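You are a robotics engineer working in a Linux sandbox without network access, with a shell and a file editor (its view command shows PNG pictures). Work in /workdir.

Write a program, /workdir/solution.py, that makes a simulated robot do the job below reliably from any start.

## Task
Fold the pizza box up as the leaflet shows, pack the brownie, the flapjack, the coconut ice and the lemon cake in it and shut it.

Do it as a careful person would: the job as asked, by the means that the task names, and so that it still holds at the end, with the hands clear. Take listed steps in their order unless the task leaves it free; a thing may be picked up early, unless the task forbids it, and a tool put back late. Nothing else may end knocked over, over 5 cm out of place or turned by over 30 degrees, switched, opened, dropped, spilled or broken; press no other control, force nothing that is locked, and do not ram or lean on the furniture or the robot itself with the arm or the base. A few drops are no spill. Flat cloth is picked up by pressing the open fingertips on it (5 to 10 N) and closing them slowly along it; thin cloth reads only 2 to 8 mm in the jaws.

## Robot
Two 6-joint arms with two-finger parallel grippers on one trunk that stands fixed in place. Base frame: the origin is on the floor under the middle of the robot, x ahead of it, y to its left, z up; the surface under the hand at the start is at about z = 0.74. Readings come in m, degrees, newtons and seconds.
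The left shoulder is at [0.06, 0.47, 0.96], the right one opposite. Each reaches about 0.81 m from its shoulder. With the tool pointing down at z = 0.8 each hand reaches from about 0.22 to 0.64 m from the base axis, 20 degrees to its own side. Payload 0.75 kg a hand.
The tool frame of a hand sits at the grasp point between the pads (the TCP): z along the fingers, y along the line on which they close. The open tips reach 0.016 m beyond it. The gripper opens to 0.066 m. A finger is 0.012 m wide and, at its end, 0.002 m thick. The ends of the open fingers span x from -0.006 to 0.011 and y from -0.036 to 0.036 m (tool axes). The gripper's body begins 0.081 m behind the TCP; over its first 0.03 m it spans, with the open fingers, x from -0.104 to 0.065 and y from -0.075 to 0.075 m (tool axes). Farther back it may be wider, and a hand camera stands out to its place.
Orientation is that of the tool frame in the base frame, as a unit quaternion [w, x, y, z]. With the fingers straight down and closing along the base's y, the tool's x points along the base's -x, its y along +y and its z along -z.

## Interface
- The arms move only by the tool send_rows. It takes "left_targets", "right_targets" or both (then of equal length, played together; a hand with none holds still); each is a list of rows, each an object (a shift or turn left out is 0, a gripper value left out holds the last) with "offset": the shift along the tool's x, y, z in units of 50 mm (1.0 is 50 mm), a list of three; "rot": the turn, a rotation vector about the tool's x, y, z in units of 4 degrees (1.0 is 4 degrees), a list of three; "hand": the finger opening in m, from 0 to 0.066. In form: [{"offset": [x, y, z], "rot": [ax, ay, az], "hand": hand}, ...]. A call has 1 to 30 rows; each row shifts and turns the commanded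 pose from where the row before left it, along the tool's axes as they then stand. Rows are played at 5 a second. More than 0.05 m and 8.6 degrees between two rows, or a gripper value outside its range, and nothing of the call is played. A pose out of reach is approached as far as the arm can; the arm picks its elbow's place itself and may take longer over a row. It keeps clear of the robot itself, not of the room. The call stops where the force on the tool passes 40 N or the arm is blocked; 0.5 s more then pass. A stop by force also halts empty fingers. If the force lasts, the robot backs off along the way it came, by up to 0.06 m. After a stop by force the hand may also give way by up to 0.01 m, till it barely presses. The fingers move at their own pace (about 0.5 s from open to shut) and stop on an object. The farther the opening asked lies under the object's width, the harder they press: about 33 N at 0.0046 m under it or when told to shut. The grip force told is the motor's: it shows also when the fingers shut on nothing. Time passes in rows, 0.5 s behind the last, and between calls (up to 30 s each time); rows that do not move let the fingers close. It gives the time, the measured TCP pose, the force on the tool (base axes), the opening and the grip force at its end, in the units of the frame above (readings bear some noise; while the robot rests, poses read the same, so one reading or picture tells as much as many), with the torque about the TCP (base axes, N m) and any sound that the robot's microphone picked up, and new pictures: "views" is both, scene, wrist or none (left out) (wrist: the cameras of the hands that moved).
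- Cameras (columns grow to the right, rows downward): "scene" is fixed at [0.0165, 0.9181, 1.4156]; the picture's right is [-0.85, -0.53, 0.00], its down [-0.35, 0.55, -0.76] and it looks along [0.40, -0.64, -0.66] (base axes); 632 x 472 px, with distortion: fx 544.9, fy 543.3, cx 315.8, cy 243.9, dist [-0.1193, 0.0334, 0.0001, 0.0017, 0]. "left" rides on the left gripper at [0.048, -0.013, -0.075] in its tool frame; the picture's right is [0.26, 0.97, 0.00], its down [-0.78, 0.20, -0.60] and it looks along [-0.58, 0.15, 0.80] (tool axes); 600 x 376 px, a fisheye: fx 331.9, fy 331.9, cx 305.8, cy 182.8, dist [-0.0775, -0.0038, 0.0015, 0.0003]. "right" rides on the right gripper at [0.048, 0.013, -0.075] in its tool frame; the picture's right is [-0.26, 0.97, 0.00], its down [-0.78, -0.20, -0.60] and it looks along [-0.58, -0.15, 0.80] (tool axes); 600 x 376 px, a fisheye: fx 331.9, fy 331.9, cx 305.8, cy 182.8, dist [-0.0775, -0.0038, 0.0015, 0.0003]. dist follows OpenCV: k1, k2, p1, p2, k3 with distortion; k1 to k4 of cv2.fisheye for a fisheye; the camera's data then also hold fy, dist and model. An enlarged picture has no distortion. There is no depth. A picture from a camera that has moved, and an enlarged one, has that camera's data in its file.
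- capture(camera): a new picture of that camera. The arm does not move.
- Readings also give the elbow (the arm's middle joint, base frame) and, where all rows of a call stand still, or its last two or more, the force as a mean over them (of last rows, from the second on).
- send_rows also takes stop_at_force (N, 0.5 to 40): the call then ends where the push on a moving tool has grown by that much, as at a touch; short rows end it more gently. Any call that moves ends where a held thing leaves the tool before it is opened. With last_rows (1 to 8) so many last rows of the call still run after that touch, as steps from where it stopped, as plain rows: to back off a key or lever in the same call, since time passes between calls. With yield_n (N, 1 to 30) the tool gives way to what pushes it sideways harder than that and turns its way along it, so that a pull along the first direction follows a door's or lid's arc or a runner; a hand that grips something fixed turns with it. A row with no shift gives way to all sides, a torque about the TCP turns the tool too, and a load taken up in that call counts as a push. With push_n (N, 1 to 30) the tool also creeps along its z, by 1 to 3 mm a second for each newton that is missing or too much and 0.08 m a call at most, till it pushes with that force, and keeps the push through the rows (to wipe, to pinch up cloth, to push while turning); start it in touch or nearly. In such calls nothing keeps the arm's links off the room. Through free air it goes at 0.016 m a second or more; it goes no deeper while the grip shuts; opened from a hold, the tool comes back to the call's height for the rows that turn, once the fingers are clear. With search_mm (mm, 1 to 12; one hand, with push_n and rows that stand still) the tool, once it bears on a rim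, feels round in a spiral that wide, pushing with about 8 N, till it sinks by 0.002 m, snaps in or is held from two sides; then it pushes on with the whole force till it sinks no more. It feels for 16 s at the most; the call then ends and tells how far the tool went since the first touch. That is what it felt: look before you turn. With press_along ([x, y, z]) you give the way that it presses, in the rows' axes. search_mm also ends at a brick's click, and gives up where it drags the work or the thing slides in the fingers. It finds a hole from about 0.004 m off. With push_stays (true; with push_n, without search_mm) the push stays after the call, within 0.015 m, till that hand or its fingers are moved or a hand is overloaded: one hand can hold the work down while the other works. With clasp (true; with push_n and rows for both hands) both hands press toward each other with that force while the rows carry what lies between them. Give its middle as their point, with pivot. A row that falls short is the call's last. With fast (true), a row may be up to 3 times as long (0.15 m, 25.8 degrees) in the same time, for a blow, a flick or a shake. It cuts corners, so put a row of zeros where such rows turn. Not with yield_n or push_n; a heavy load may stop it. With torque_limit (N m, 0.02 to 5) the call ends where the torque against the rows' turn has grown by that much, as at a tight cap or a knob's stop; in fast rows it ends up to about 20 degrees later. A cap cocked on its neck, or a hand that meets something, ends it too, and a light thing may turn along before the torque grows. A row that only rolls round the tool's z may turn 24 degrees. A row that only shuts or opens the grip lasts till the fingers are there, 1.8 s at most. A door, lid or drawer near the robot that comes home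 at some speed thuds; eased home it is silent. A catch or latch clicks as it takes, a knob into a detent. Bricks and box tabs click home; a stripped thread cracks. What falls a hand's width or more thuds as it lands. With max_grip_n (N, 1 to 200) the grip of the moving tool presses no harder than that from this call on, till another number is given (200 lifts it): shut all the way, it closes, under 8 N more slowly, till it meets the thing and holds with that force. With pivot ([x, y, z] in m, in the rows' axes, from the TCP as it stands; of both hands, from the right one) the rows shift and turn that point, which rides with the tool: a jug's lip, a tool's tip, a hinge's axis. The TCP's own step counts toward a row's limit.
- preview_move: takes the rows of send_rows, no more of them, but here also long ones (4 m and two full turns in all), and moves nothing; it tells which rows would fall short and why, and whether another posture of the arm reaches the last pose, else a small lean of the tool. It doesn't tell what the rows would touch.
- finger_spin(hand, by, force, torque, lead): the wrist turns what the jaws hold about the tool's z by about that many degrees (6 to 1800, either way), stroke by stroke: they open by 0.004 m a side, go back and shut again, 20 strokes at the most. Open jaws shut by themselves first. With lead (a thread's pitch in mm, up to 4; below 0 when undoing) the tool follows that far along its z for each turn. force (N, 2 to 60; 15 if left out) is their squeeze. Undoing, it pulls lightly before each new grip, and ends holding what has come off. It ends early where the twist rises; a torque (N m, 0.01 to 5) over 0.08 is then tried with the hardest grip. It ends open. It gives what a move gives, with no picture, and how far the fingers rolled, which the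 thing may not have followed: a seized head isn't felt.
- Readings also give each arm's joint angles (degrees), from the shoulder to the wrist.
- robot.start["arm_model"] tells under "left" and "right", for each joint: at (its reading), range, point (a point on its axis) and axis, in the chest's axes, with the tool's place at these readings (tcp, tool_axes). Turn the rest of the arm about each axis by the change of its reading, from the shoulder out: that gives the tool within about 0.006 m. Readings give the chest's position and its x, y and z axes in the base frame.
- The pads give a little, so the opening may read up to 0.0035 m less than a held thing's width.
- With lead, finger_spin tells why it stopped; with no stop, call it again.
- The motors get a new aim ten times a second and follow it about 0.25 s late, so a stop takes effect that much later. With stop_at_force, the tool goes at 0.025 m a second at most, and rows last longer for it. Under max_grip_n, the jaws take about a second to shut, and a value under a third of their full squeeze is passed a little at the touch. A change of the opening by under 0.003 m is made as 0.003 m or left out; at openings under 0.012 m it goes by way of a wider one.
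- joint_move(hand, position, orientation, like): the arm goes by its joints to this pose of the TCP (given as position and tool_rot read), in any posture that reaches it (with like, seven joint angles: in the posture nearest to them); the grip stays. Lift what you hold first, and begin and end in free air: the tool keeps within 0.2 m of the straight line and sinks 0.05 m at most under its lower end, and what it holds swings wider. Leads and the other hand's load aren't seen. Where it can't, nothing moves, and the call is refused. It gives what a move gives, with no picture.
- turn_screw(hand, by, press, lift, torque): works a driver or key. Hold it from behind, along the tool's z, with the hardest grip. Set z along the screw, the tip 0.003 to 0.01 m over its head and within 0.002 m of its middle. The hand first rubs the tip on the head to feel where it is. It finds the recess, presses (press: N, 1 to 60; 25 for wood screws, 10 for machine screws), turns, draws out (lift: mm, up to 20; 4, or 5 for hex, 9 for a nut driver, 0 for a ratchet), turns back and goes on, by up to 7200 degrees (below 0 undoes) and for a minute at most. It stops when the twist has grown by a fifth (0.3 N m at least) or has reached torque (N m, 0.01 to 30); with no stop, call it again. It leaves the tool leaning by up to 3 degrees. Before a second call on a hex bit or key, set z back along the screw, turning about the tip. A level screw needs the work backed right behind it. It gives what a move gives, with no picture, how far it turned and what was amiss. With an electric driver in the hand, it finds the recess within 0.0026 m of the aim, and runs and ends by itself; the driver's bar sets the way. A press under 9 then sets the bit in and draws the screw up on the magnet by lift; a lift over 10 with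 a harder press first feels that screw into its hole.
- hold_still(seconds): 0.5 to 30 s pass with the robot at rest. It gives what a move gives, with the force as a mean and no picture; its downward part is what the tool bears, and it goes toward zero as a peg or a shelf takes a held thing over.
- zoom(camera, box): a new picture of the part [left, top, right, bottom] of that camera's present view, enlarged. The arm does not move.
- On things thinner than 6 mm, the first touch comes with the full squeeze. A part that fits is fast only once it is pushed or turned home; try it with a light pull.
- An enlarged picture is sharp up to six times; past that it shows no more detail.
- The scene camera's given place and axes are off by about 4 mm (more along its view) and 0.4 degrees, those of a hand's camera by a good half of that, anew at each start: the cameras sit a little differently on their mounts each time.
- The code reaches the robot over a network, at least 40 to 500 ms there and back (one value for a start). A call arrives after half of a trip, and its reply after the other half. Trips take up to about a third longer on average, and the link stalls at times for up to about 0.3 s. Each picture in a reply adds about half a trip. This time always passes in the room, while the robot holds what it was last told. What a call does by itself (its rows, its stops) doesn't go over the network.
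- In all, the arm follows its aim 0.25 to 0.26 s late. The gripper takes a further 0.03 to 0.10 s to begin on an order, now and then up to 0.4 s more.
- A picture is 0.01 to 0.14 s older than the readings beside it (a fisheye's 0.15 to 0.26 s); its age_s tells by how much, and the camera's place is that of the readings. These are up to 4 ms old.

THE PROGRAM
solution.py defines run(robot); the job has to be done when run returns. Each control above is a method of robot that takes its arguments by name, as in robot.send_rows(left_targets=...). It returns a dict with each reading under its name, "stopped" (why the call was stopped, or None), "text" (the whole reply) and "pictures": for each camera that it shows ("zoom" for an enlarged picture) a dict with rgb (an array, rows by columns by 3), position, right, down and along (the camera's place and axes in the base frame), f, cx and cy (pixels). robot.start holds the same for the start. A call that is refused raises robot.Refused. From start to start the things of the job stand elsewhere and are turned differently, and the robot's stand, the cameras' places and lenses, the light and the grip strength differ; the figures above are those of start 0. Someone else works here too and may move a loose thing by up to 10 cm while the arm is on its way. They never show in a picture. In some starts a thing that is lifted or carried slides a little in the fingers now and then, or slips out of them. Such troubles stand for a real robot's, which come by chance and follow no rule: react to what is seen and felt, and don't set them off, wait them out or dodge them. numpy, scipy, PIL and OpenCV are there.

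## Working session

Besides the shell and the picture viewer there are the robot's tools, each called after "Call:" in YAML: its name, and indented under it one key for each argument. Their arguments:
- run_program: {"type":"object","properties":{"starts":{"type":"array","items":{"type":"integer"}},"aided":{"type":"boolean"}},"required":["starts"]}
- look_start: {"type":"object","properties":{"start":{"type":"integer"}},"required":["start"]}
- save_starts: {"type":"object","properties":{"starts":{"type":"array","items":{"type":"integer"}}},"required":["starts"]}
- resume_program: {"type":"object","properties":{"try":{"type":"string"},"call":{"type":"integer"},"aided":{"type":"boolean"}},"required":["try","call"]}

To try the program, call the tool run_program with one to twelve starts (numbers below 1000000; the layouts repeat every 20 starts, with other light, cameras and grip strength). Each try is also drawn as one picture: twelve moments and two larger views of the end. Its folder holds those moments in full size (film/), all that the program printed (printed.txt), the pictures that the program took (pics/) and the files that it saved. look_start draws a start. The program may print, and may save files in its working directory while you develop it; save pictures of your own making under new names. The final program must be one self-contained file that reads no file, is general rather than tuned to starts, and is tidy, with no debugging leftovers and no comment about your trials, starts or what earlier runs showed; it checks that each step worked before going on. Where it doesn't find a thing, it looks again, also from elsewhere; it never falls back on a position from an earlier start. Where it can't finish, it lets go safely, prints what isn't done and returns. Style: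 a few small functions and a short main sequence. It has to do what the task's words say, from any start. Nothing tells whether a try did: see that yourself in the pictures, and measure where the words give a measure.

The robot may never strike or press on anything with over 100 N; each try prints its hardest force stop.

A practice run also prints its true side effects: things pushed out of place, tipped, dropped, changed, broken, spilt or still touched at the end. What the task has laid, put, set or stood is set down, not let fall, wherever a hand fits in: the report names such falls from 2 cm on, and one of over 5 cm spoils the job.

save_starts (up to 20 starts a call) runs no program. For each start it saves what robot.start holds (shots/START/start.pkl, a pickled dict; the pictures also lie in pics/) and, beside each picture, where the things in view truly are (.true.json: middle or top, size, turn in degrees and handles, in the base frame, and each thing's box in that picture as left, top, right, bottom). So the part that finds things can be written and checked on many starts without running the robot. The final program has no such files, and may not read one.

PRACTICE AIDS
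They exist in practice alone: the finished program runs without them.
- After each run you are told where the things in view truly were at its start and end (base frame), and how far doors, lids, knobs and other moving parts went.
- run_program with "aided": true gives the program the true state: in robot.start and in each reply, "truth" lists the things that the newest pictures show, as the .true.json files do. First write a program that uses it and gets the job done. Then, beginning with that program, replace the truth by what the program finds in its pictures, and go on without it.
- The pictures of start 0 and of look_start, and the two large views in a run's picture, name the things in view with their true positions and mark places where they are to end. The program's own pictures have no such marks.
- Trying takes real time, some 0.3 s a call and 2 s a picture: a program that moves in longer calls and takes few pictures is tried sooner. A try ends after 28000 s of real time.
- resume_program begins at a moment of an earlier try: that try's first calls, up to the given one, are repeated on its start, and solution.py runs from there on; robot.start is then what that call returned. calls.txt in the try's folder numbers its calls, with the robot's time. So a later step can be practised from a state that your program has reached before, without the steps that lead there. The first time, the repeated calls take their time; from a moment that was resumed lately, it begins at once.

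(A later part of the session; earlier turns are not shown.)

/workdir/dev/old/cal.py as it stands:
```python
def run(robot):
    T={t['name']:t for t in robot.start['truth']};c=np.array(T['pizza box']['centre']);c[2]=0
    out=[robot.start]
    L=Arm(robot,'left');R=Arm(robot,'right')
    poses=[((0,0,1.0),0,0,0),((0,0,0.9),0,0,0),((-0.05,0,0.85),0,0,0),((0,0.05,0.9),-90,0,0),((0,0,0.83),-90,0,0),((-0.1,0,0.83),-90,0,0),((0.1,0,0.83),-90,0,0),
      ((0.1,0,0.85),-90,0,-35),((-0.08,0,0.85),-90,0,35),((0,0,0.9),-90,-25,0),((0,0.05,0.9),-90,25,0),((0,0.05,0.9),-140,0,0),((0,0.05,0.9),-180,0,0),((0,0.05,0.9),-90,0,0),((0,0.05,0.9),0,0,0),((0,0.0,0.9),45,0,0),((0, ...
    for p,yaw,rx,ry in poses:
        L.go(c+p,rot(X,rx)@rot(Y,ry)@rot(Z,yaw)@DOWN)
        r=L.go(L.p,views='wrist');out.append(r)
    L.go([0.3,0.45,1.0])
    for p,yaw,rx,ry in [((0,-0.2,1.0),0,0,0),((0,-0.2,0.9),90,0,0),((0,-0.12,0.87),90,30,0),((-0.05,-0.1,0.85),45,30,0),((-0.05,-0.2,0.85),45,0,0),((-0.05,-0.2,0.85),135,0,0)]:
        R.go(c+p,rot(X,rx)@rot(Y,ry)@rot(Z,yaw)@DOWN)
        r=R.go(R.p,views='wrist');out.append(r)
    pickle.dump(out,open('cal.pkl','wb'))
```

```bash
cd /workdir; ls; ls dev; wc -l dev/*.py; cat mk.sh lg.sh; cat dev/arm.py
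```

```text
__pycache__
cache
dev
lg.sh
mk.sh
pics
runs
shots
show.py
solution.py
start0
tmp
arm.py
cal.py
dbg.py
e1.py
old
ops.py
see.py
  231 dev/arm.py
   62 dev/cal.py
   89 dev/dbg.py
   14 dev/e1.py
  112 dev/ops.py
  173 dev/see.py
  681 total
#!/bin/bash
cd /workdir; out=""; for f in "$@"; do out="$out dev/$f.py"; done; cat $out > solution.py; python3 -m py_compile solution.py; date
#!/bin/bash
# lg.sh [start] : log of the newest run (env N,F,W,G=grep pattern,R=run)
n=${R:-$(ls /workdir/runs | tail -1 | cut -c1-3)}
for d in /workdir/runs/${n}_start${1:-*}; do echo "== $d"; sed 's/stopped (\(left\|right\) hand): the held thing left.*/SLIP/' $d/log.txt | grep -E -e "${G:-.}" | cut -c1-${W:-170} | tail -n +${F:-1} | head -${N:-80}; done
"""Fold the pizza box, pack the four cakes and shut it.

Lengths are in mm and angles in degrees. The world frame is the base frame with z = 0 on the table.
The box frame has its origin in the middle of the box's floor, v toward the lid and u across.
"""
import cv2
import numpy as np
from scipy.ndimage import map_coordinates
from scipy.optimize import least_squares
from scipy.spatial.transform import Rotation

X, Y, Z = np.eye(3)
TABLE = 740.0
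DOWN = np.diag([-1.0, 1.0, -1.0])
OPEN = 66.0


class Trouble(Exception):
    """A step that cannot be done."""


def rot(axis, degrees=1.0):
    return cv2.Rodrigues(np.asarray(axis, float) * np.radians(degrees))[0]


def rotvec(R):
    return Rotation.from_matrix(R).as_rotvec(degrees=True)


def sin(degrees):
    return np.sin(np.radians(degrees))


def cos(degrees):
    return np.cos(np.radians(degrees))


def atan(y, x):
    return np.degrees(np.arctan2(y, x))


def norm(v):
    return np.linalg.norm(v, axis=-1)


def vec(*values):
    return np.array(values, float)


# ------------------------------------------------------------------ arms
UPPER, FORE, WRIST = np.hypot(60, 300), 300.0, 199.7
TIP = vec(2.5, 0, 16)
FLANGE = np.array([[0, 0, 1], [0, 1, 0], [-1, 0, 0.0]])
LIMITS = np.array([[-175, 175], [-102, 68], [24, 176], [-172, 172], [8, 124], [-172, 172.0]])
NEUTRAL = vec(0, 0, 90, 0, 60, 0)
STIFFNESS = vec(43, 265, 227, 10, 60, 10)
SAG = vec(0, 2.3, 2.0, 5, 4, 0)


def tool(yaw, lean=0, toward=0):
    """Fingers down, turned by `yaw`, with the wrist leaning toward the compass direction `toward`."""
    return rot(vec(-sin(toward), cos(toward), 0), lean) @ rot(Z, yaw) @ DOWN


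def shoulder(side):
    return vec(60, 470 * side, 960 - TABLE)


def kinematics(side, q):
    """The point between the fingertips, the tool's axes, and each joint's axis and place."""
    p, R, joints = shoulder(side), np.eye(3), []
    links = (0 * X, vec(60, 0, 300), 0 * X, FORE * X, 0 * X, WRIST * X + FLANGE @ TIP)
    for axis, angle, link in zip((-side * Z, Y, Y, -side * X, Y, -side * X), q - vec(0, 0, 90, 0, 0, 0), links):
        joints.append((R @ axis, p))
        R = R @ rot(axis, angle)
        p = p + R @ link
    return p, R @ FLANGE, np.array(joints)


def posture(side, p, R, near=NEUTRAL):
    """The joint angles that put the fingertips at p with axes R, with the wrist's rolls nearest to `near`."""
    w = p - R @ (TIP + WRIST * Z) - shoulder(side)
    d = min(norm(w), UPPER + FORE - 1e-3)
    rise = atan(w[2], norm(w[:2]))
    a = np.degrees(np.arccos((UPPER ** 2 + d ** 2 - FORE ** 2) / (2 * UPPER * d)))
    b = np.degrees(np.arccos((FORE ** 2 + d ** 2 - UPPER ** 2) / (2 * FORE * d)))
    q0, q1 = -side * atan(w[1], w[0]), 90 - rise - a - atan(60, 300)
    M = (rot(Z, -side * q0) @ rot(Y, b - rise)).T @ R @ FLANGE.T
    q = vec(q0, q1, b - rise - q1 + 90, -side * atan(M[1, 0], -M[2, 0]), atan(norm(M[1:, 0]), M[0, 0]),
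            -side * atan(M[0, 1], M[0, 2]))
    return near + (q - near + 180) % 360 - 180


def slack(q):
    """Degrees left to the nearest joint limit or to a straight wrist."""
    return min(np.min(q - LIMITS[:, 0]), np.min(LIMITS[:, 1] - q))


def push(force, lever=0 * X):
    """The load of a force (N) that the hand is to exert at `lever` from the fingertips' middle."""
    return np.r_[force, np.cross(lever, force) / 1000]


FREE = push(0 * X)


class Hand:
    """One arm, commanded in true poses: joint offsets, sag, friction and softness are allowed for.

    A waypoint is (fingertips' middle, tool axes, opening, load), with the load as `push` gives it."""

    def __init__(self, robot, name):
        self.robot, self.name, self.side = robot, name, 1 if name == 'left' else -1
        self.offsets, self.mount_error, self.opening = np.zeros(6), np.zeros(6), OPEN
        self.read(robot.start)
        picture, (p, R, _) = robot.start['pictures'][name], kinematics(self.side, self.q)
        axes = np.transpose([picture['right'], picture['down'], picture['along']])
        self.mount = (R.T @ (1000 * np.array(picture['position']) - TABLE * Z - p),
                      R.T @ Rotation.from_matrix(axes).as_matrix())
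        self.sync()

    def read(self, reply):
        get = lambda key: np.array(reply[f'{self.name}_{key}'])
        R = Rotation.from_quat(get('tool_rot'), scalar_first=True).as_matrix()
        self.q = posture(self.side, 1000 * get('position') - TABLE * Z + R @ TIP, R, np.delete(get('joint angles'), 2))
        self.reply, self.force, self.moment = reply, get('ft_force'), get('moment')
        self.gap, self.squeeze = 1000 * get('opening'), get('gripper_force')

    def sync(self):
        """Command the pose that the arm is in, so that the rows have a known pose to count from."""
        self.aim, self.load, self.lead, self.trim = self.q.copy(), FREE, np.zeros(6), np.zeros(6)
        self.sent = self.q + self.give(self.q, FREE)[0]
        p, R, _ = kinematics(self.side, self.sent)
        self.read(self.robot.joint_move(
            hand=self.name, position=list((p - R @ TIP + TABLE * Z) / 1000), like=list(np.insert(self.sent, 2, 0)),
            orientation=list(Rotation.from_matrix(R).as_quat(scalar_first=True))))

    def give(self, q, load):
        """How far each joint must be commanded past q to bear the arm and the load, and the play of its friction."""
        p, R, joints = kinematics(self.side, q)
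        tip, mass = (np.cross(joints[:, 0], point - joints[:, 1]) / 1000 for point in (p, p - 116 * R[:, 2]))
        bend = np.degrees(np.c_[tip, joints[:, 0]] @ load / STIFFNESS)
        return SAG * mass[:, 2] + bend, vec(0.23, 1.58 * abs(mass[1, 2]), 0.45, 0.17, 0.13, 0.3)

    def pose(self):
        return kinematics(self.side, self.q + self.offsets)[:2]

    def goal(self):
        return kinematics(self.side, self.aim + self.offsets)[:2]

    def camera(self, q, offsets, mount_error):
        p, R, _ = kinematics(self.side, q + offsets)
        return p + R @ (self.mount[0] + mount_error[:3]), R @ rot(mount_error[3:]) @ self.mount[1]

    def rows(self, q, opening, load):
        """One row to the joint angles q, or two where one would be too long."""
        give, play = self.give(q, load)
        self.lead = np.clip(self.lead + 3 * (q - self.aim), -play, play)
        p0, R0, _ = kinematics(self.side, self.sent)
        self.aim, self.load, self.sent = q, load, q + give + self.trim + self.lead
        p1, R1, _ = kinematics(self.side, self.sent)
        shift, turn = R0.T @ (p1 - R1 @ TIP - p0 + R0 @ TIP), rotvec(R0.T @ R1)
        n = int(max(norm(shift) / 49, norm(turn) / 8.5)) + 1
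        grip = {} if opening is None else {'hand': float(np.clip(opening, 0, OPEN)) / 1000}
        self.opening = self.opening if opening is None else opening
        return [{'offset': list(shift @ rot(turn, i / n) / 50 / n), 'rot': list(turn / 4 / n), **grip} for i in range(n)]

    def steps(self, waypoints, step):
        """Joint angles, opening and load for each row along straight lines through the waypoints."""
        q, p0, R0, g0, f0 = self.aim + self.offsets, *self.goal(), self.opening, self.load
        for p, R, g, f in waypoints:
            r, t = rotvec(R @ R0.T), 0
            dt = full = 1 / np.ceil(max(norm(p - p0) / step, norm(r) / 7.6, 0.1))
            while t < 1 - 1e-6:
                s = min(1, t + dt)
                then = posture(self.side, p0 + s * (p - p0), rot(r, s) @ R0, q)
                if slack(then - self.offsets) < min(0, slack(q - self.offsets) - 0.5):
                    raise Trouble(f'the {self.name} arm cannot reach far enough')
                if abs(then - q).max() > 16:
                    dt /= 2
                    continue
                q, t, dt = then, s, min(full, 2 * dt)
                yield q - self.offsets, None if g is None else g0 + s * (g - g0), f0 + s * (f - f0)
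            p0, R0, g0, f0 = p, R, g0 if g is None else g, f

    def play(self, steps, **options):
        """Play the steps; tells whether they ran to their end."""
        rows = [row for step in list(steps) for row in self.rows(*step)]
        for i in range(0, len(rows), 30):
            self.read(self.robot.send_rows(**{self.name + '_targets': rows[i:i + 30]}, **options))
            if self.reply['stopped'] or 'out of reach' in self.reply['text']:
                self.sync()
                return False
        return True

    def move(self, *waypoints, step=35, **options):
        return self.play(self.steps(waypoints, step), **options)

    def go(self, p, R=None, opening=None, load=FREE, **options):
        return self.move((p, self.goal()[1] if R is None else R, opening, load), **options)

    def grip(self, opening, newtons):
        return self.play([(self.aim, opening, self.load)], max_grip_n=newtons)

    def travel(self, p, R, opening=None, height=110):
        """Go up, swing across above the work by the joints, and go down to p."""
        here, attitude = self.goal()
        steps = list(self.steps([(vec(*here[:2], height), attitude, None, FREE)], 40)) if here[2] < height - 5 else []
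        start = steps[-1][0] if steps else self.aim
        end = posture(self.side, vec(*p[:2], max(height, p[2])), R) - self.offsets
        if slack(end) < 0:
            raise Trouble(f'the {self.name} arm cannot reach far enough')
        way = [kinematics(self.side, start + t * (end - start)) for t in np.linspace(0, 1, 11)]
        pace = max(max(norm(a[0] - b[0]) / 42, norm(rotvec(a[1].T @ b[1])) / 7.8) for a, b in zip(way, way[1:]))
        n = int(max(10 * pace, abs(end - start).max() / 16)) + 1
        self.trim = np.zeros(6)
        done = self.play(steps + [(start + t * (end - start), opening, FREE) for t in np.arange(1, n + 1) / n])
        return done and (p[2] >= height or self.go(p, R))

    def settle(self, tolerance=1.2):
        for _ in range(3):
            if norm(self.pose()[0] - self.goal()[0]) < tolerance:
                return
            self.trim += 0.7 * (self.aim - self.q)
            self.play([(self.aim, None, self.load)])

    def look(self):
        self.play([(self.aim, None, self.load)])
        return View(self.robot.capture(camera=self.name)['pictures'][self.name], self)
```

```bash
cd /workdir; cat dev/see.py dev/cal.py
```

```text
# ------------------------------------------------------------------ the box as hinged panels
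def mirrored(half):
    return half + [(-u, v) for u, v in half[::-1]]


def make_panels():
    """name: (parent, middle of its crease, direction from the crease outward, outline), all as laid flat."""
    panels = {
        'floor': (None, (0, 0), 0, mirrored([(86.5, -91.6), (86.5, 91.6)])),
        'front': ('floor', (0, -91.6), -90, mirrored([(88.5, -142.6), (88.5, -91.6)])),
        'top': ('front', (0, -142.6), -90, mirrored([(84.5, -149.3), (84.5, -142.6)])),
        'inner': ('top', (0, -149.3), -90, mirrored([(31, -198), (32, -201), (64, -201), (65, -198), (82, -198),
                                                     (84.5, -149.3)])),
        'back': ('floor', (0, 91.6), 90, mirrored([(87, 91.6), (87, 143)])),
        'lid': ('back', (0, 143), 90, mirrored([(81.6, 143), (81.6, 316)])),
        'flap': ('lid', (0, 316), 90, mirrored([(78, 316), (66.5, 358.5)]))}
    wing = [(81.6, 150), (91, 151.5), (99, 156), (108, 166), (117, 179), (126, 196), (126, 293), (81.6, 309.5)]
    ear = [(90, 88.3), (136.5, 88.3), (136.5, 127), (126, 147.5), (90, 147.5)]
    for name, s in (('near', -1), ('far', 1)):
        outline = [(86.5 * s, -88.3), (138 * s, -88.3), (138 * s, 88.3), (86.5 * s, 88.3)]
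        panels[f'{name} side'] = ('floor', (86.5 * s, 0), 90 - 90 * s, outline)
        panels[f'{name} wing'] = ('lid', (81.6 * s, 245), 90 - 90 * s, [(u * s, v) for u, v in wing])
        for end, e in (('front', -1), ('back', 1)):
            panels[f'{name} {end} ear'] = (f'{name} side', (113 * s, 88.3 * e), 90 * e, [(u * s, v * e) for u, v in ear])
    return panels


def edge_points(outline):
    """Points along an outline in the card's middle plane, with their outward normals."""
    corners = np.c_[outline, np.full(len(outline), 1.5)]
    sense = np.sign(cv2.contourArea(np.float32(outline), True))
    found = [(a + (b - a) * s / norm(b - a), sense * np.cross(b - a, Z) / norm(b - a))
             for a, b in zip(corners, np.roll(corners, -1, 0)) for s in np.arange(3, norm(b - a) - 2, 4)]
    return np.array(found).transpose(1, 0, 2)


PANELS = make_panels()
NAMES = list(PANELS)
EDGES = [edge_points(outline) for *_, outline in PANELS.values()]
EDGE_OWNER = np.concatenate([np.full(edge.shape[1], i) for i, edge in enumerate(EDGES)])
EDGE_POINT, EDGE_NORMAL = np.concatenate(EDGES, 1)


class Box:
    """Where the box lies (x, y, yaw) and how far each of its creases is folded."""

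    def __init__(self, place, folds=None):
        self.place, self.folds = np.array(place, float), dict(folds or dict.fromkeys(NAMES, 0.0))

    def axes(self):
        return rot(Z, self.place[2])

    def at(self, u, v, z=0):
        return vec(*self.place[:2], 0) + self.axes() @ vec(u, v, z)

    def frames(self):
        """For each panel, the turn and shift that take it from the flat blank into the world."""
        frames = {None: (self.axes(), self.at(0, 0))}
        for name, (parent, crease, outward, _) in PANELS.items():
            (R, t), pivot = frames[parent], vec(*crease, 1.5)
            fold = rot(vec(sin(outward), -cos(outward), 0), self.folds[name])
            frames[name] = R @ fold, t + R @ (pivot - fold @ pivot)
        return [np.array([frames[name][k] for name in NAMES]) for k in (0, 1)]

    def edges(self, eye, which=slice(None)):
        """Edge points as they show from `eye`, their outward normals and the directions they run in."""
        R, t = (part[EDGE_OWNER[which]] for part in self.frames())
        p, out = np.einsum('nij,nj->ni', R, EDGE_POINT[which]) + t, np.einsum('nij,nj->ni', R, EDGE_NORMAL[which])
        face = R[:, :, 2] * np.sign(np.sum(R[:, :, 2] * (eye - p), 1))[:, None]
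        return p + 1.5 * face * (np.sum(out * (eye - p), 1) < 0)[:, None], out, np.cross(face, out)

    def covers(self, eye, points):
        """Whether the rays from `eye` through the points meet the box."""
        hit = np.zeros(len(points), bool)
        for (*_, outline), R, t in zip(PANELS.values(), *self.frames()):
            o, d = (eye - t) @ R, (points - eye) @ R
            s = (1.5 - o[2]) / (d[:, 2] + 1e-9)
            hull = cv2.convexHull(np.float32(outline))[:, 0]
            a, b = np.roll(hull, -1, 0) - hull, (o + s[:, None] * d)[:, None, :2] - hull
            hit |= (s > 0) & np.all(a[:, 0] * b[..., 1] > a[:, 1] * b[..., 0], 1)
        return hit

    def outline(self, eye):
        """The edge points on the box's silhouette from `eye`, and unit steps from them away from the box."""
        p, out, along = self.edges(eye)
        away = np.cross(along, p - eye)
        away *= (np.sign(np.sum(away * out, 1)) / norm(away))[:, None]
        which = np.flatnonzero(~self.covers(eye, p + 3 * away) & ~self.covers(eye, p + 7 * away))
        return which, p[which], away[which]


# ------------------------------------------------------------------ seeing the box
class View:
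    """A hand camera's picture. `warmth` is positive on card, negative on the table and near 0 elsewhere."""

    def __init__(self, picture, hand):
        self.picture, self.hand, self.q = picture, hand, hand.q.copy()
        self.eye, self.axes = hand.camera(self.q, hand.offsets, hand.mount_error)
        self.rgb = cv2.GaussianBlur(np.float32(picture['rgb']), (0, 0), 0.7)
        self.contrast = self.rgb[..., 0] - self.rgb[..., 2]
        self.warmth = self.contrast / (self.rgb.sum(2) + 60)
        self.kind = np.float32(self.warmth > 0.085) - np.float32(self.warmth < -0.04)

    def project(self, points, nudge=np.zeros(6)):
        """Pixels of world points; `nudge` shifts and turns the camera about the hand's fingertips."""
        pivot = self.eye + self.axes @ vec(0, 30, 100)
        d = ((points - pivot - nudge[:3]) @ rot(nudge[3:]) + pivot - self.eye) @ self.axes
        r, c = norm(d[..., :2]) + 1e-9, self.picture
        t = np.minimum(np.arctan2(r, d[..., 2]), 1.5)
        t = t * np.polyval([*c['dist'][3::-1], 1], t * t) / r
        return d[..., :2] * t[..., None] * (c['f'], c['fy']) + (c['cx'], c['cy'])

    def sample(self, image, pixels, order=1):
        return map_coordinates(image, [pixels[..., 1], pixels[..., 0]], order=order)

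    def score(self, box):
        """How much of the box's silhouette has card just inside and table just outside, less what has not."""
        _, p, away = box.outline(self.eye)
        inside, outside = (self.sample(self.kind, self.project(p + s * away), 0) for s in (-3, 3))
        return np.sum((inside > 0) & (outside < 0)) - np.sum((inside < 0) | (outside > 0))

    def search(self, box, reach, spin):
        """Move the box to the best of a grid of places around its own."""
        _, p, away = box.outline(self.eye)
        steps = np.arange(-reach, reach + 1, 10.0)
        shifts = np.stack(np.meshgrid(steps, steps, [0]), -1).reshape(-1, 1, 3)
        centre, best = box.at(0, 0), (-np.inf, 0)
        for turn in np.arange(-spin, spin + 1, 3.0):
            inside, outside = (self.sample(self.kind, self.project(
                (p[::4] + s * away[::4] - centre) @ rot(Z, turn).T + centre + shifts), 0) for s in (-9, 9))
            scores = np.sum((inside > 0) & (outside < 0), 1) - 0.5 * np.sum((inside < 0) | (outside > 0), 1)
            if scores.max() > best[0]:
                best = scores.max(), vec(*shifts[scores.argmax(), 0, :2], turn)
        box.place += best[1]

    def edge_offsets(self, pixels, normals, reach):
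        """Distances along the normals to the nearest change from card to table (NaN where there is none)."""
        steps = np.arange(-reach - 3, reach + 3.1, 0.5)
        line = pixels[:, None] + steps[:, None] * normals[:, None]
        contrast, kind = self.sample(self.contrast, line), self.sample(self.kind, line, 0)
        slope = contrast[:, 4:-8] - contrast[:, 8:-4]
        strength = np.where((kind[:, :-12] > 0) & (kind[:, 12:] < 0), slope, 0) * (1 - 0.3 * abs(steps[6:-6]) / reach)
        rows, best = np.arange(len(pixels)), np.clip(strength.argmax(1), 1, slope.shape[1] - 2)
        before, at, after = (slope[rows, best + k] for k in (-1, 0, 1))
        fine = np.clip(0.5 * (before - after) / np.minimum(before - 2 * at + after, -1e-3), -1, 1)
        return np.where(strength[rows, best] > 10, steps[6:-6][best] + 0.5 * fine, np.nan)

    def fit(self, box, place_sd, camera_sd, fold_sd):
        """Fit the box's place, its folds and the camera to the silhouette.

        Returns the fitted box, the camera's nudge, the covariance and the number of edge points that agree."""
        names = list(fold_sd)
        sd = np.r_[np.repeat(place_sd, (2, 1)), np.repeat(camera_sd, 3), [fold_sd[name] for name in names]]
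        x = np.zeros(len(sd))
        model = lambda x: Box(box.place + x[:3], {**box.folds, **{n: box.folds[n] + d for n, d in zip(names, x[9:])}})
        for reach in (30, 20, 12, 7, 4, 3):
            which, p, away = model(x).outline(self.eye)
            pixels = self.project(p, x[3:9])
            normals = self.project(p + away, x[3:9]) - pixels
            normals /= norm(normals)[:, None] + 1e-9
            offsets = self.edge_offsets(pixels, normals, reach)
            which, pixels, normals, offsets = (a[np.isfinite(offsets)] for a in (which, pixels, normals, offsets))
            J = np.transpose([np.sum((self.project(model(y).edges(self.eye, which)[0], y[3:9]) - pixels) * normals, 1)
                              for y in x + 1e-4 * np.eye(len(x))]) / 1e-4
            step, scale = np.zeros(len(x)), max(0.6, reach / 6)
            for _ in range(10):
                weight = 0.3 / (scale ** 2 + (offsets - J @ step) ** 2)
                information = J.T @ (J * weight[:, None]) + np.diag(sd ** -2.0)
                step = np.linalg.solve(information, J.T @ (weight * offsets) - x / sd ** 2)
            x = x + step
        return model(x), x[3:9], np.linalg.inv(information), np.sum(abs(offsets - J @ step) < 1.2)


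# ------------------------------------------------------------------ calibration
def sighting(view, box):
    """The camera's pose in the box frame, measured in one picture of the flat blank, with its covariance."""
    _, nudge, covariance, support = view.fit(box, (0.01, 0.01), (20, 5), {})
    pivot, R = view.eye + view.axes @ vec(0, 30, 100) + nudge[:3], rot(nudge[3:]) @ view.axes
    noise = covariance[3:9, 3:9] + np.diag(np.repeat([0.9, 0.2], 3) ** 2)
    B = box.axes()
    return view.hand, view.q, (pivot - box.at(0, 0)) @ B, B.T @ R, np.linalg.inv(np.linalg.cholesky(noise)), support


def adjust(hands, box, sightings):
    """Find the joint offsets, camera mounts and box place that explain the sightings; returns their misfits."""
    def misfits(x):
        B, errors = rot(Z, x[2]), []
        for hand, q, pivot, R, whiten, _ in sightings:
            eye, axes = hand.camera(q, *x[3:].reshape(2, 2, 6)[hands.index(hand)])
            shift = B @ pivot + vec(*x[:2], 0) - eye - axes @ vec(0, 30, 100)
            errors.append(whiten @ np.r_[shift, rotvec(B @ R @ axes.T)])
        return np.array(errors)

    sd = np.tile(np.repeat([2.5, 2.5, 0.3], (6, 3, 3)), 2)
    x = np.r_[box.place, np.ravel([(hand.offsets, hand.mount_error) for hand in hands])]
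    x = least_squares(lambda x: np.r_[misfits(x).ravel(), x[3:] / sd], x, loss='soft_l1', f_scale=2, ftol=1e-4).x
    box.place = x[:3]
    for hand, (offsets, mount_error) in zip(hands, x[3:].reshape(2, 2, 6)):
        hand.offsets, hand.mount_error = offsets, mount_error
    return norm(misfits(x))


def park(hand):
    hand.travel(vec(270, 400 * hand.side, 200), tool(0), OPEN, height=max(130, hand.goal()[0][2]))


# Viewpoints: x, y from the box's middle, z, then yaw, lean and the direction of the lean.
SURVEY = {'left': [(290, 110, 170, 0, 0, 0), (340, 220, 130, -90, 0, 0), (380, 320, 150, -120, 20, 90),
                   (300, 100, 120, -90, 35, 0), (400, 100, 120, -90, 35, 180), (330, 0, 130, 0, 30, 90),
                   (330, 40, 130, 90, 10, 90), (330, 200, 140, 90, 30, 90), (300, 260, 140, 0, 25, -90)],
          'right': [(300, -250, 200, 60, 10, -110), (340, -260, 130, 90, 0, 0), (300, -170, 130, 0, 30, -90),
                    (330, -150, 130, -90, 40, -110), (380, -220, 150, 130, 20, 180), (260, -220, 140, 45, 20, 0)]}


def calibrate(left, right):
    """Find the flat blank and use it as a target to calibrate both arms and their cameras."""
    box, sightings = Box((350, 200, 0)), []
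    left.travel(vec(270, 240, 260), tool(0), OPEN)
    left.look().search(box, 200, 45)
    for hand in (left, right):
        for i, (x, dy, z, *attitude) in enumerate(SURVEY[hand.name]):
            p, R = vec(x, box.place[1] + dy, z), tool(*attitude)
            while slack(posture(hand.side, p, R)) < 6 and abs(p[1]) < 470:
                p[1] += 20 * hand.side
            hand.travel(p, R)
            view, seen = hand.look(), Box(box.place)
            if i < 3:
                view.search(seen, 50, 9)
            sightings.append(sighting(view, seen))
            misfit = adjust([left, right], box, [s for s in sightings if s[-1] > 40])
        park(hand)
    log([int(s[-1]) for s in sightings], misfit)
    return box
```

```bash
cd /workdir; cat dev/ops.py dev/dbg.py dev/e1.py; cat show.py
```

```text
# ------------------------------------------------------------------ creasing a flap with one hand
WIDTH = {'side': 51.5, 'wing': 44.4, 'flap': 42.5, 'inner': 55.4}


def ease(hand, way):
    q, least = NEUTRAL, 99
    for p, R, *_ in way:
        q = posture(hand.side, p, R, q)
        least = min(least, slack(q))
    return least


def springback(angle):
    return max(0, 0.58 * (angle - 12))


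def fold_of(box, name):
    return box.folds[name] + (box.folds['top'] if name == 'inner' else 0)


class Straddle:
    """A hand astride a crease: one fingertip, `inside` from it, pins the card while the other works the flap."""

    def __init__(self, hand, box, name):
        _, crease, outward, _ = PANELS['top' if name == 'inner' else name]
        self.hand, self.crease, self.out = hand, box.at(*crease, 3), box.axes() @ vec(cos(outward), sin(outward), 0)
        self.upright = tool(box.place[2] - (90 if outward % 180 == 0 else 0))
        self.width, self.rest = WIDTH[name.split()[-1]], fold_of(box, name)
        self.inside, self.press, self.drag = min(36, 62 - self.width * cos(self.rest) - 0.06 * self.rest), 0, 0
        self.twist = max((0, 1, -1), key=lambda twist: min(14, ease(hand, self.sweep(twist))))

    def sweep(self, twist):
        self.twist = twist
        return [self.at(lean, 60) for lean in range(0, 46, 5)]

    def at(self, lean, gap, opening=None, z=0):
        """The waypoint at a lean toward the card's middle. A sideways twist keeps the wrist from straightening."""
        n, twist = self.out * cos(lean) + Z * sin(lean), self.twist * np.clip(lean - 16, 0, 18)
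        anchor = self.crease - self.inside * self.out + (z + 6 * abs(sin(twist))) * Z
        return (anchor + n * gap / 2, rot(n, twist) @ rot(np.cross(self.out, Z), lean) @ self.upright,
                gap if opening is None else opening, push(-self.press * (Z + self.drag * self.out), -n * gap / 2))

    def step(self, newtons, *pose):
        """Go to a pose, correcting the press toward `newtons` by what was felt last."""
        self.press += 0.55 * (newtons - self.hand.force[2])
        return self.hand.move(self.at(*pose), step=5)

    def share(self):
        """The part of the press that the pinning fingertip bears."""
        hand = self.hand
        turning = 1000 * hand.moment @ np.cross(Z, self.out) + TIP[2] * hand.force @ self.out
        return 0.5 + turning / (hand.gap * max(hand.force[2], 5))

    def land(self, lean):
        self.hand.move(self.at(lean, OPEN, z=self.width * sin(self.rest) + 8), max_grip_n=9)
        self.hand.settle()
        way, self.press = self.at(lean, OPEN), 16
        return self.hand.move(way, self.at(lean, OPEN), step=15)

    def leave(self):
        p, R = self.hand.goal()
        self.hand.move((p + 5 * Z, R, OPEN, FREE), (p + 5 * Z - (25 + self.width) * R[:, 2], R, OPEN, FREE), max_grip_n=200)

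    def pinched(self, lean):
        """The flap's angle and the fingers' gap while its edge is pinched."""
        beyond = np.degrees(np.arcsin(min(0.9, sin(self.rest) + self.inside / self.width * sin(lean))))
        return lean + beyond, self.inside * cos(lean) + self.width * cos(beyond) - 1

    def pinch_up(self):
        """Pinch a low flap's edge against the pinning fingertip and raise it by leaning the hand."""
        hand, flat = self.hand, self.rest < 10
        low, newtons, squeeze = (-3.7, 30, 25) if flat else (1, 22, 14)
        done = self.land(low)
        while done and flat and self.share() < 0.55 and low < 0:
            low += 0.35
            done = self.step(22, low, OPEN)
        gap = self.pinched(0)[1]
        if not (done and self.step(22, low, gap, gap - 12) and hand.grip(gap - 12, 9)):
            return
        self.inside += np.clip(hand.gap - gap, -5, 4)
        self.drag, leans = 0.2 * flat, [low, low, low, 2, 6, 10, 14, 19, 25, 32, 39, 45]
        for i, lean in enumerate(leans):
            gap = self.pinched(lean)[1]
            if i == 2:
                hand.grip(gap - 10, squeeze)
            if not self.step(newtons, lean, gap, gap - 10) or hand.gap < gap - 8:
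                return
        self.press, self.drag = 14, 0
        back = [lean for lean in leans[::-1] if self.pinched(lean)[0] > springback(self.pinched(45)[0])]
        hand.move(*[self.at(lean, self.pinched(lean)[1], gap - 10) for lean in back], max_grip_n=9)
        hand.move(self.at(back[-1], OPEN))

    def overfold(self, dwell):
        """Fold a half raised flap far over toward the pinning fingertip, so that it springs back to upright."""
        way = [(2, OPEN), (10, 56), (20, 50), (32, 43), (45, 35), (45, 24), (45, 12)]
        if self.land(2) and self.hand.grip(OPEN, 18) and all(self.step(22, *pose) for pose in way):
            self.hand.robot.hold_still(seconds=dwell)
            self.press = 14
            self.hand.move(*[self.at(*pose) for pose in way[::-1]], step=8)


def crease(hand, box, name, enough, dwell=2):
    for _ in range(8):
        hand.travel(*Straddle(hand, box, name).at(0, OPEN, z=120)[:3])
        locate(box, hand)
        straddle = Straddle(hand, box, name)
        if straddle.rest >= enough:
            return
        straddle.pinch_up() if straddle.rest < 38 else straddle.overfold(dwell)
        straddle.leave()

import pickle, time, os, re, copy
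np.set_printoptions(suppress=True, linewidth=200, precision=1)
LOG = open('log.txt', 'w')
START = int(re.findall(r'start(\d+)', os.getcwd())[0])
TRUE = {'left side': 'near side', 'right side': 'far side', 'left front ear': 'near front ear', 'right front ear': 'far front ear', 'left back ear': 'near back ear',
        'right back ear': 'far back ear', 'front wall': 'front', 'wall top': 'top', 'inner wall': 'inner', 'back wall': 'back', 'lid': 'lid', 'left lid wing': 'near wing',
        'right lid wing': 'far wing', 'lid flap': 'flap'}
SHORT = {'near side': 'NS', 'far side': 'FS', 'near front ear': 'nf', 'far front ear': 'ff', 'near back ear': 'nb', 'far back ear': 'fb', 'front': 'F', 'top': 'T', 'inner': 'I',
         'back': 'B', 'lid': 'lid', 'near wing': 'nw', 'far wing': 'fw', 'flap': 'fl', 'floor': ''}
KNOWN, SHOWN, LAST, CALLS, VERBOSE = {}, {}, {}, [0], [True]
def log(*a): print(*a, file=LOG, flush=True)
def truth(reply):
    T = {t['name'].replace('pizza box ', ''): t for t in reply.get('truth', [])}
    LAST.update(T)
    KNOWN.update({TRUE[k]: t['now'] for k, t in T.items() if k in TRUE})
    return T
def true_box():
    b = LAST['pizza box']
    return Box([b['centre'][0] * 1000, b['centre'][1] * 1000, b['yaw']], {**dict.fromkeys(NAMES, 0.0), **KNOWN})
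def angles(reply):
    T = truth(reply); s = ''
    for k, v in KNOWN.items():
        if abs(v - SHOWN.get(k, 0)) > 1.5: s += f' {SHORT[k]}={v:.0f}'; SHOWN[k] = v
    if 'pizza box' in T:
        b = T['pizza box']; t = f' [{b["centre"][0]*1000:.0f},{b["centre"][1]*1000:.0f},{b["yaw"]:.0f}' + (f' tilt{b["tilt"]}]' if b['tilt'] else ']')
        if t != SHOWN.get('box'): s += t; SHOWN['box'] = t
    return s
def ints(v): return ','.join(f'{x:.0f}' for x in v)
def trace(h):
    (p, R), (g, G) = h.pose(), h.goal(); r = h.reply
    words = [l[:200] for l in r['text'].split('\n') if any(w in l for w in ('sound', 'heard', 'short', 'reach', 'click', 'thud', 'clear of'))]
    a = angles(r)
    if VERBOSE[0] or words or r['stopped']:
        log(f'{h.name[0]}#{CALLS[0]} @{ints(g)} e{ints(p - g)} F{ints(h.force)} M{ints(100 * np.array(r[h.name + "_moment"])[:2])} a{ints(10 * rotvec(R @ G.T)[:2])} g{h.gap:.1f}/{h.squeeze:.0f}{a}', (r['stopped'] or '')[:100], *words)
class Counted:
    def __init__(s, robot): s.robot, s.start, s.Refused = robot, robot.start, robot.Refused
    def __getattr__(s, k):
        f = getattr(s.robot, k)
        def call(**o):
            CALLS[0] += 1
            r = f(**o); truth(r); return r
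        return call
_play = Hand.play
def play(self, steps, **o):
    ok = _play(self, steps, **o); trace(self); return ok
Hand.play = play
_look = Hand.look
def look(self):
    was, VERBOSE[0] = VERBOSE[0], False
    v = _look(self); VERBOSE[0] = was
    pickle.dump(dict(picture=v.picture, name=self.name, q=v.q, eye=v.eye, axes=v.axes, mount=self.mount, offsets=self.offsets, mount_error=self.mount_error, t=self.reply['t'], gap=self.gap,
                     truth=dict(LAST), known=dict(KNOWN)), open(f'view{CALLS[0]:04d}.pkl', 'wb'))
    return v
Hand.look = look
def snap(robot, cam='scene'): robot.capture(camera=cam)
def save(name, hands, **things):
    """Checkpoint for resume_program."""
    state = dict(hands=[{k: v for k, v in vars(h).items() if k not in ('robot', 'reply')} for h in hands], known=KNOWN, last=LAST, calls=CALLS[0],
                 things={k: (type(v).__name__, {a: b for a, b in vars(v).items()}) if hasattr(v, '__dict__') else (None, v) for k, v in things.items()})
    pickle.dump(state, open(f'ck_{name}.pkl', 'wb')); log('CKPT', name, CALLS[0])
def load(robot, file):
    state = pickle.load(open(file, 'rb')); hands = []
    for d in state['hands']:
        h = Hand.__new__(Hand); vars(h).update(d); h.robot, h.reply = robot, robot.start; hands.append(h)
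    KNOWN.update(state['known']); LAST.update(state['last']); CALLS[0] = state['calls']; things = {}
    for k, (cls, v) in state['things'].items():
        if cls: things[k] = globals()[cls].__new__(globals()[cls]); vars(things[k]).update(v)
        else: things[k] = v
    return hands, things
def resumed(robot):
    """The checkpoint that this run resumes from, if any."""
    if robot.start['t'] > 0:
        import glob
        tag = open('/workdir/dev/resume.txt').read().split()
        return load(robot, glob.glob(f'/workdir/runs/{tag[0]}_start{START}/ck_{tag[1]}.pkl')[0])
def calibrated(robot):
    """Both hands and the box, from the cache if this start has been surveyed before."""
    left, right = Hand(robot, 'left'), Hand(robot, 'right')
    file = f'/workdir/cache/cal{START}.pkl'
    VERBOSE[0] = False
    park(right)
    if os.path.exists(file):
        place, left.offsets, left.mount_error, right.offsets, right.mount_error = pickle.load(open(file, 'rb')); box = Box(place)
    else:
        box = calibrate(left, right)
        pickle.dump((box.place, left.offsets, left.mount_error, right.offsets, right.mount_error), open(file, 'wb'))
    VERBOSE[0] = True
    return left, right, box
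def locate(box, hand):
    view = hand.look()
    box.folds.update(KNOWN)
    seen, nudge, cov, support = view.fit(box, (8, 3), (0.5, 0.15), {})
    t = true_box().place
    box.place = seen.place if support > 40 and abs(seen.place - t).max() < 5 else t
    log('  seen', seen.place - t, 'n', support, t, {SHORT[k]: round(v) for k, v in KNOWN.items() if abs(v) > 1})
def run(robot):
    robot = Counted(robot)
    left, right, box = calibrated(robot)
    for name in ('near side', 'far side') if START == 18 else ('near wing', 'far wing', 'flap'):
        log('---', name)
        crease(left, box, name, 70)
    save('sides', (left, right), box=box)
#!/usr/bin/env python3
"""show.py RUNGLOB [pattern] [from] [count]: contact sheet of a run's pictures -> tmp/a.png"""
import sys;sys.path.insert(0,'/workdir/tmp')
from viz import *
import re,os
d=sorted(glob.glob('/workdir/runs/'+sys.argv[1]+'*'))[-1] if sys.argv[1]!='last' else max(glob.glob('/workdir/runs/*'),key=lambda x:(os.path.basename(x)[:3],os.path.getmtime(x)))
pat=sys.argv[2] if len(sys.argv)>2 else '.';a=int(sys.argv[3]) if len(sys.argv)>3 else 0;n=int(sys.argv[4]) if len(sys.argv)>4 else 9
fs=[f for f in sorted(glob.glob(d+'/pics/*.png'))+sorted(glob.glob(d+'/*.png')) if re.search(pat,os.path.basename(f)) and not os.path.basename(f).startswith(('000','film'))]
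print(d,len(fs));fs=fs[a:][:n];ims=[]
for f in fs:
    im=cv2.imread(f);cv2.putText(im,os.path.basename(f)[:-4],(5,22),0,.7,(0,255,0),2);ims.append(im)
k=len(ims);sheet(ims,3 if k<=9 and k!=4 else 4,size=(500,374) if k<=9 and k!=4 else (400,300))
```

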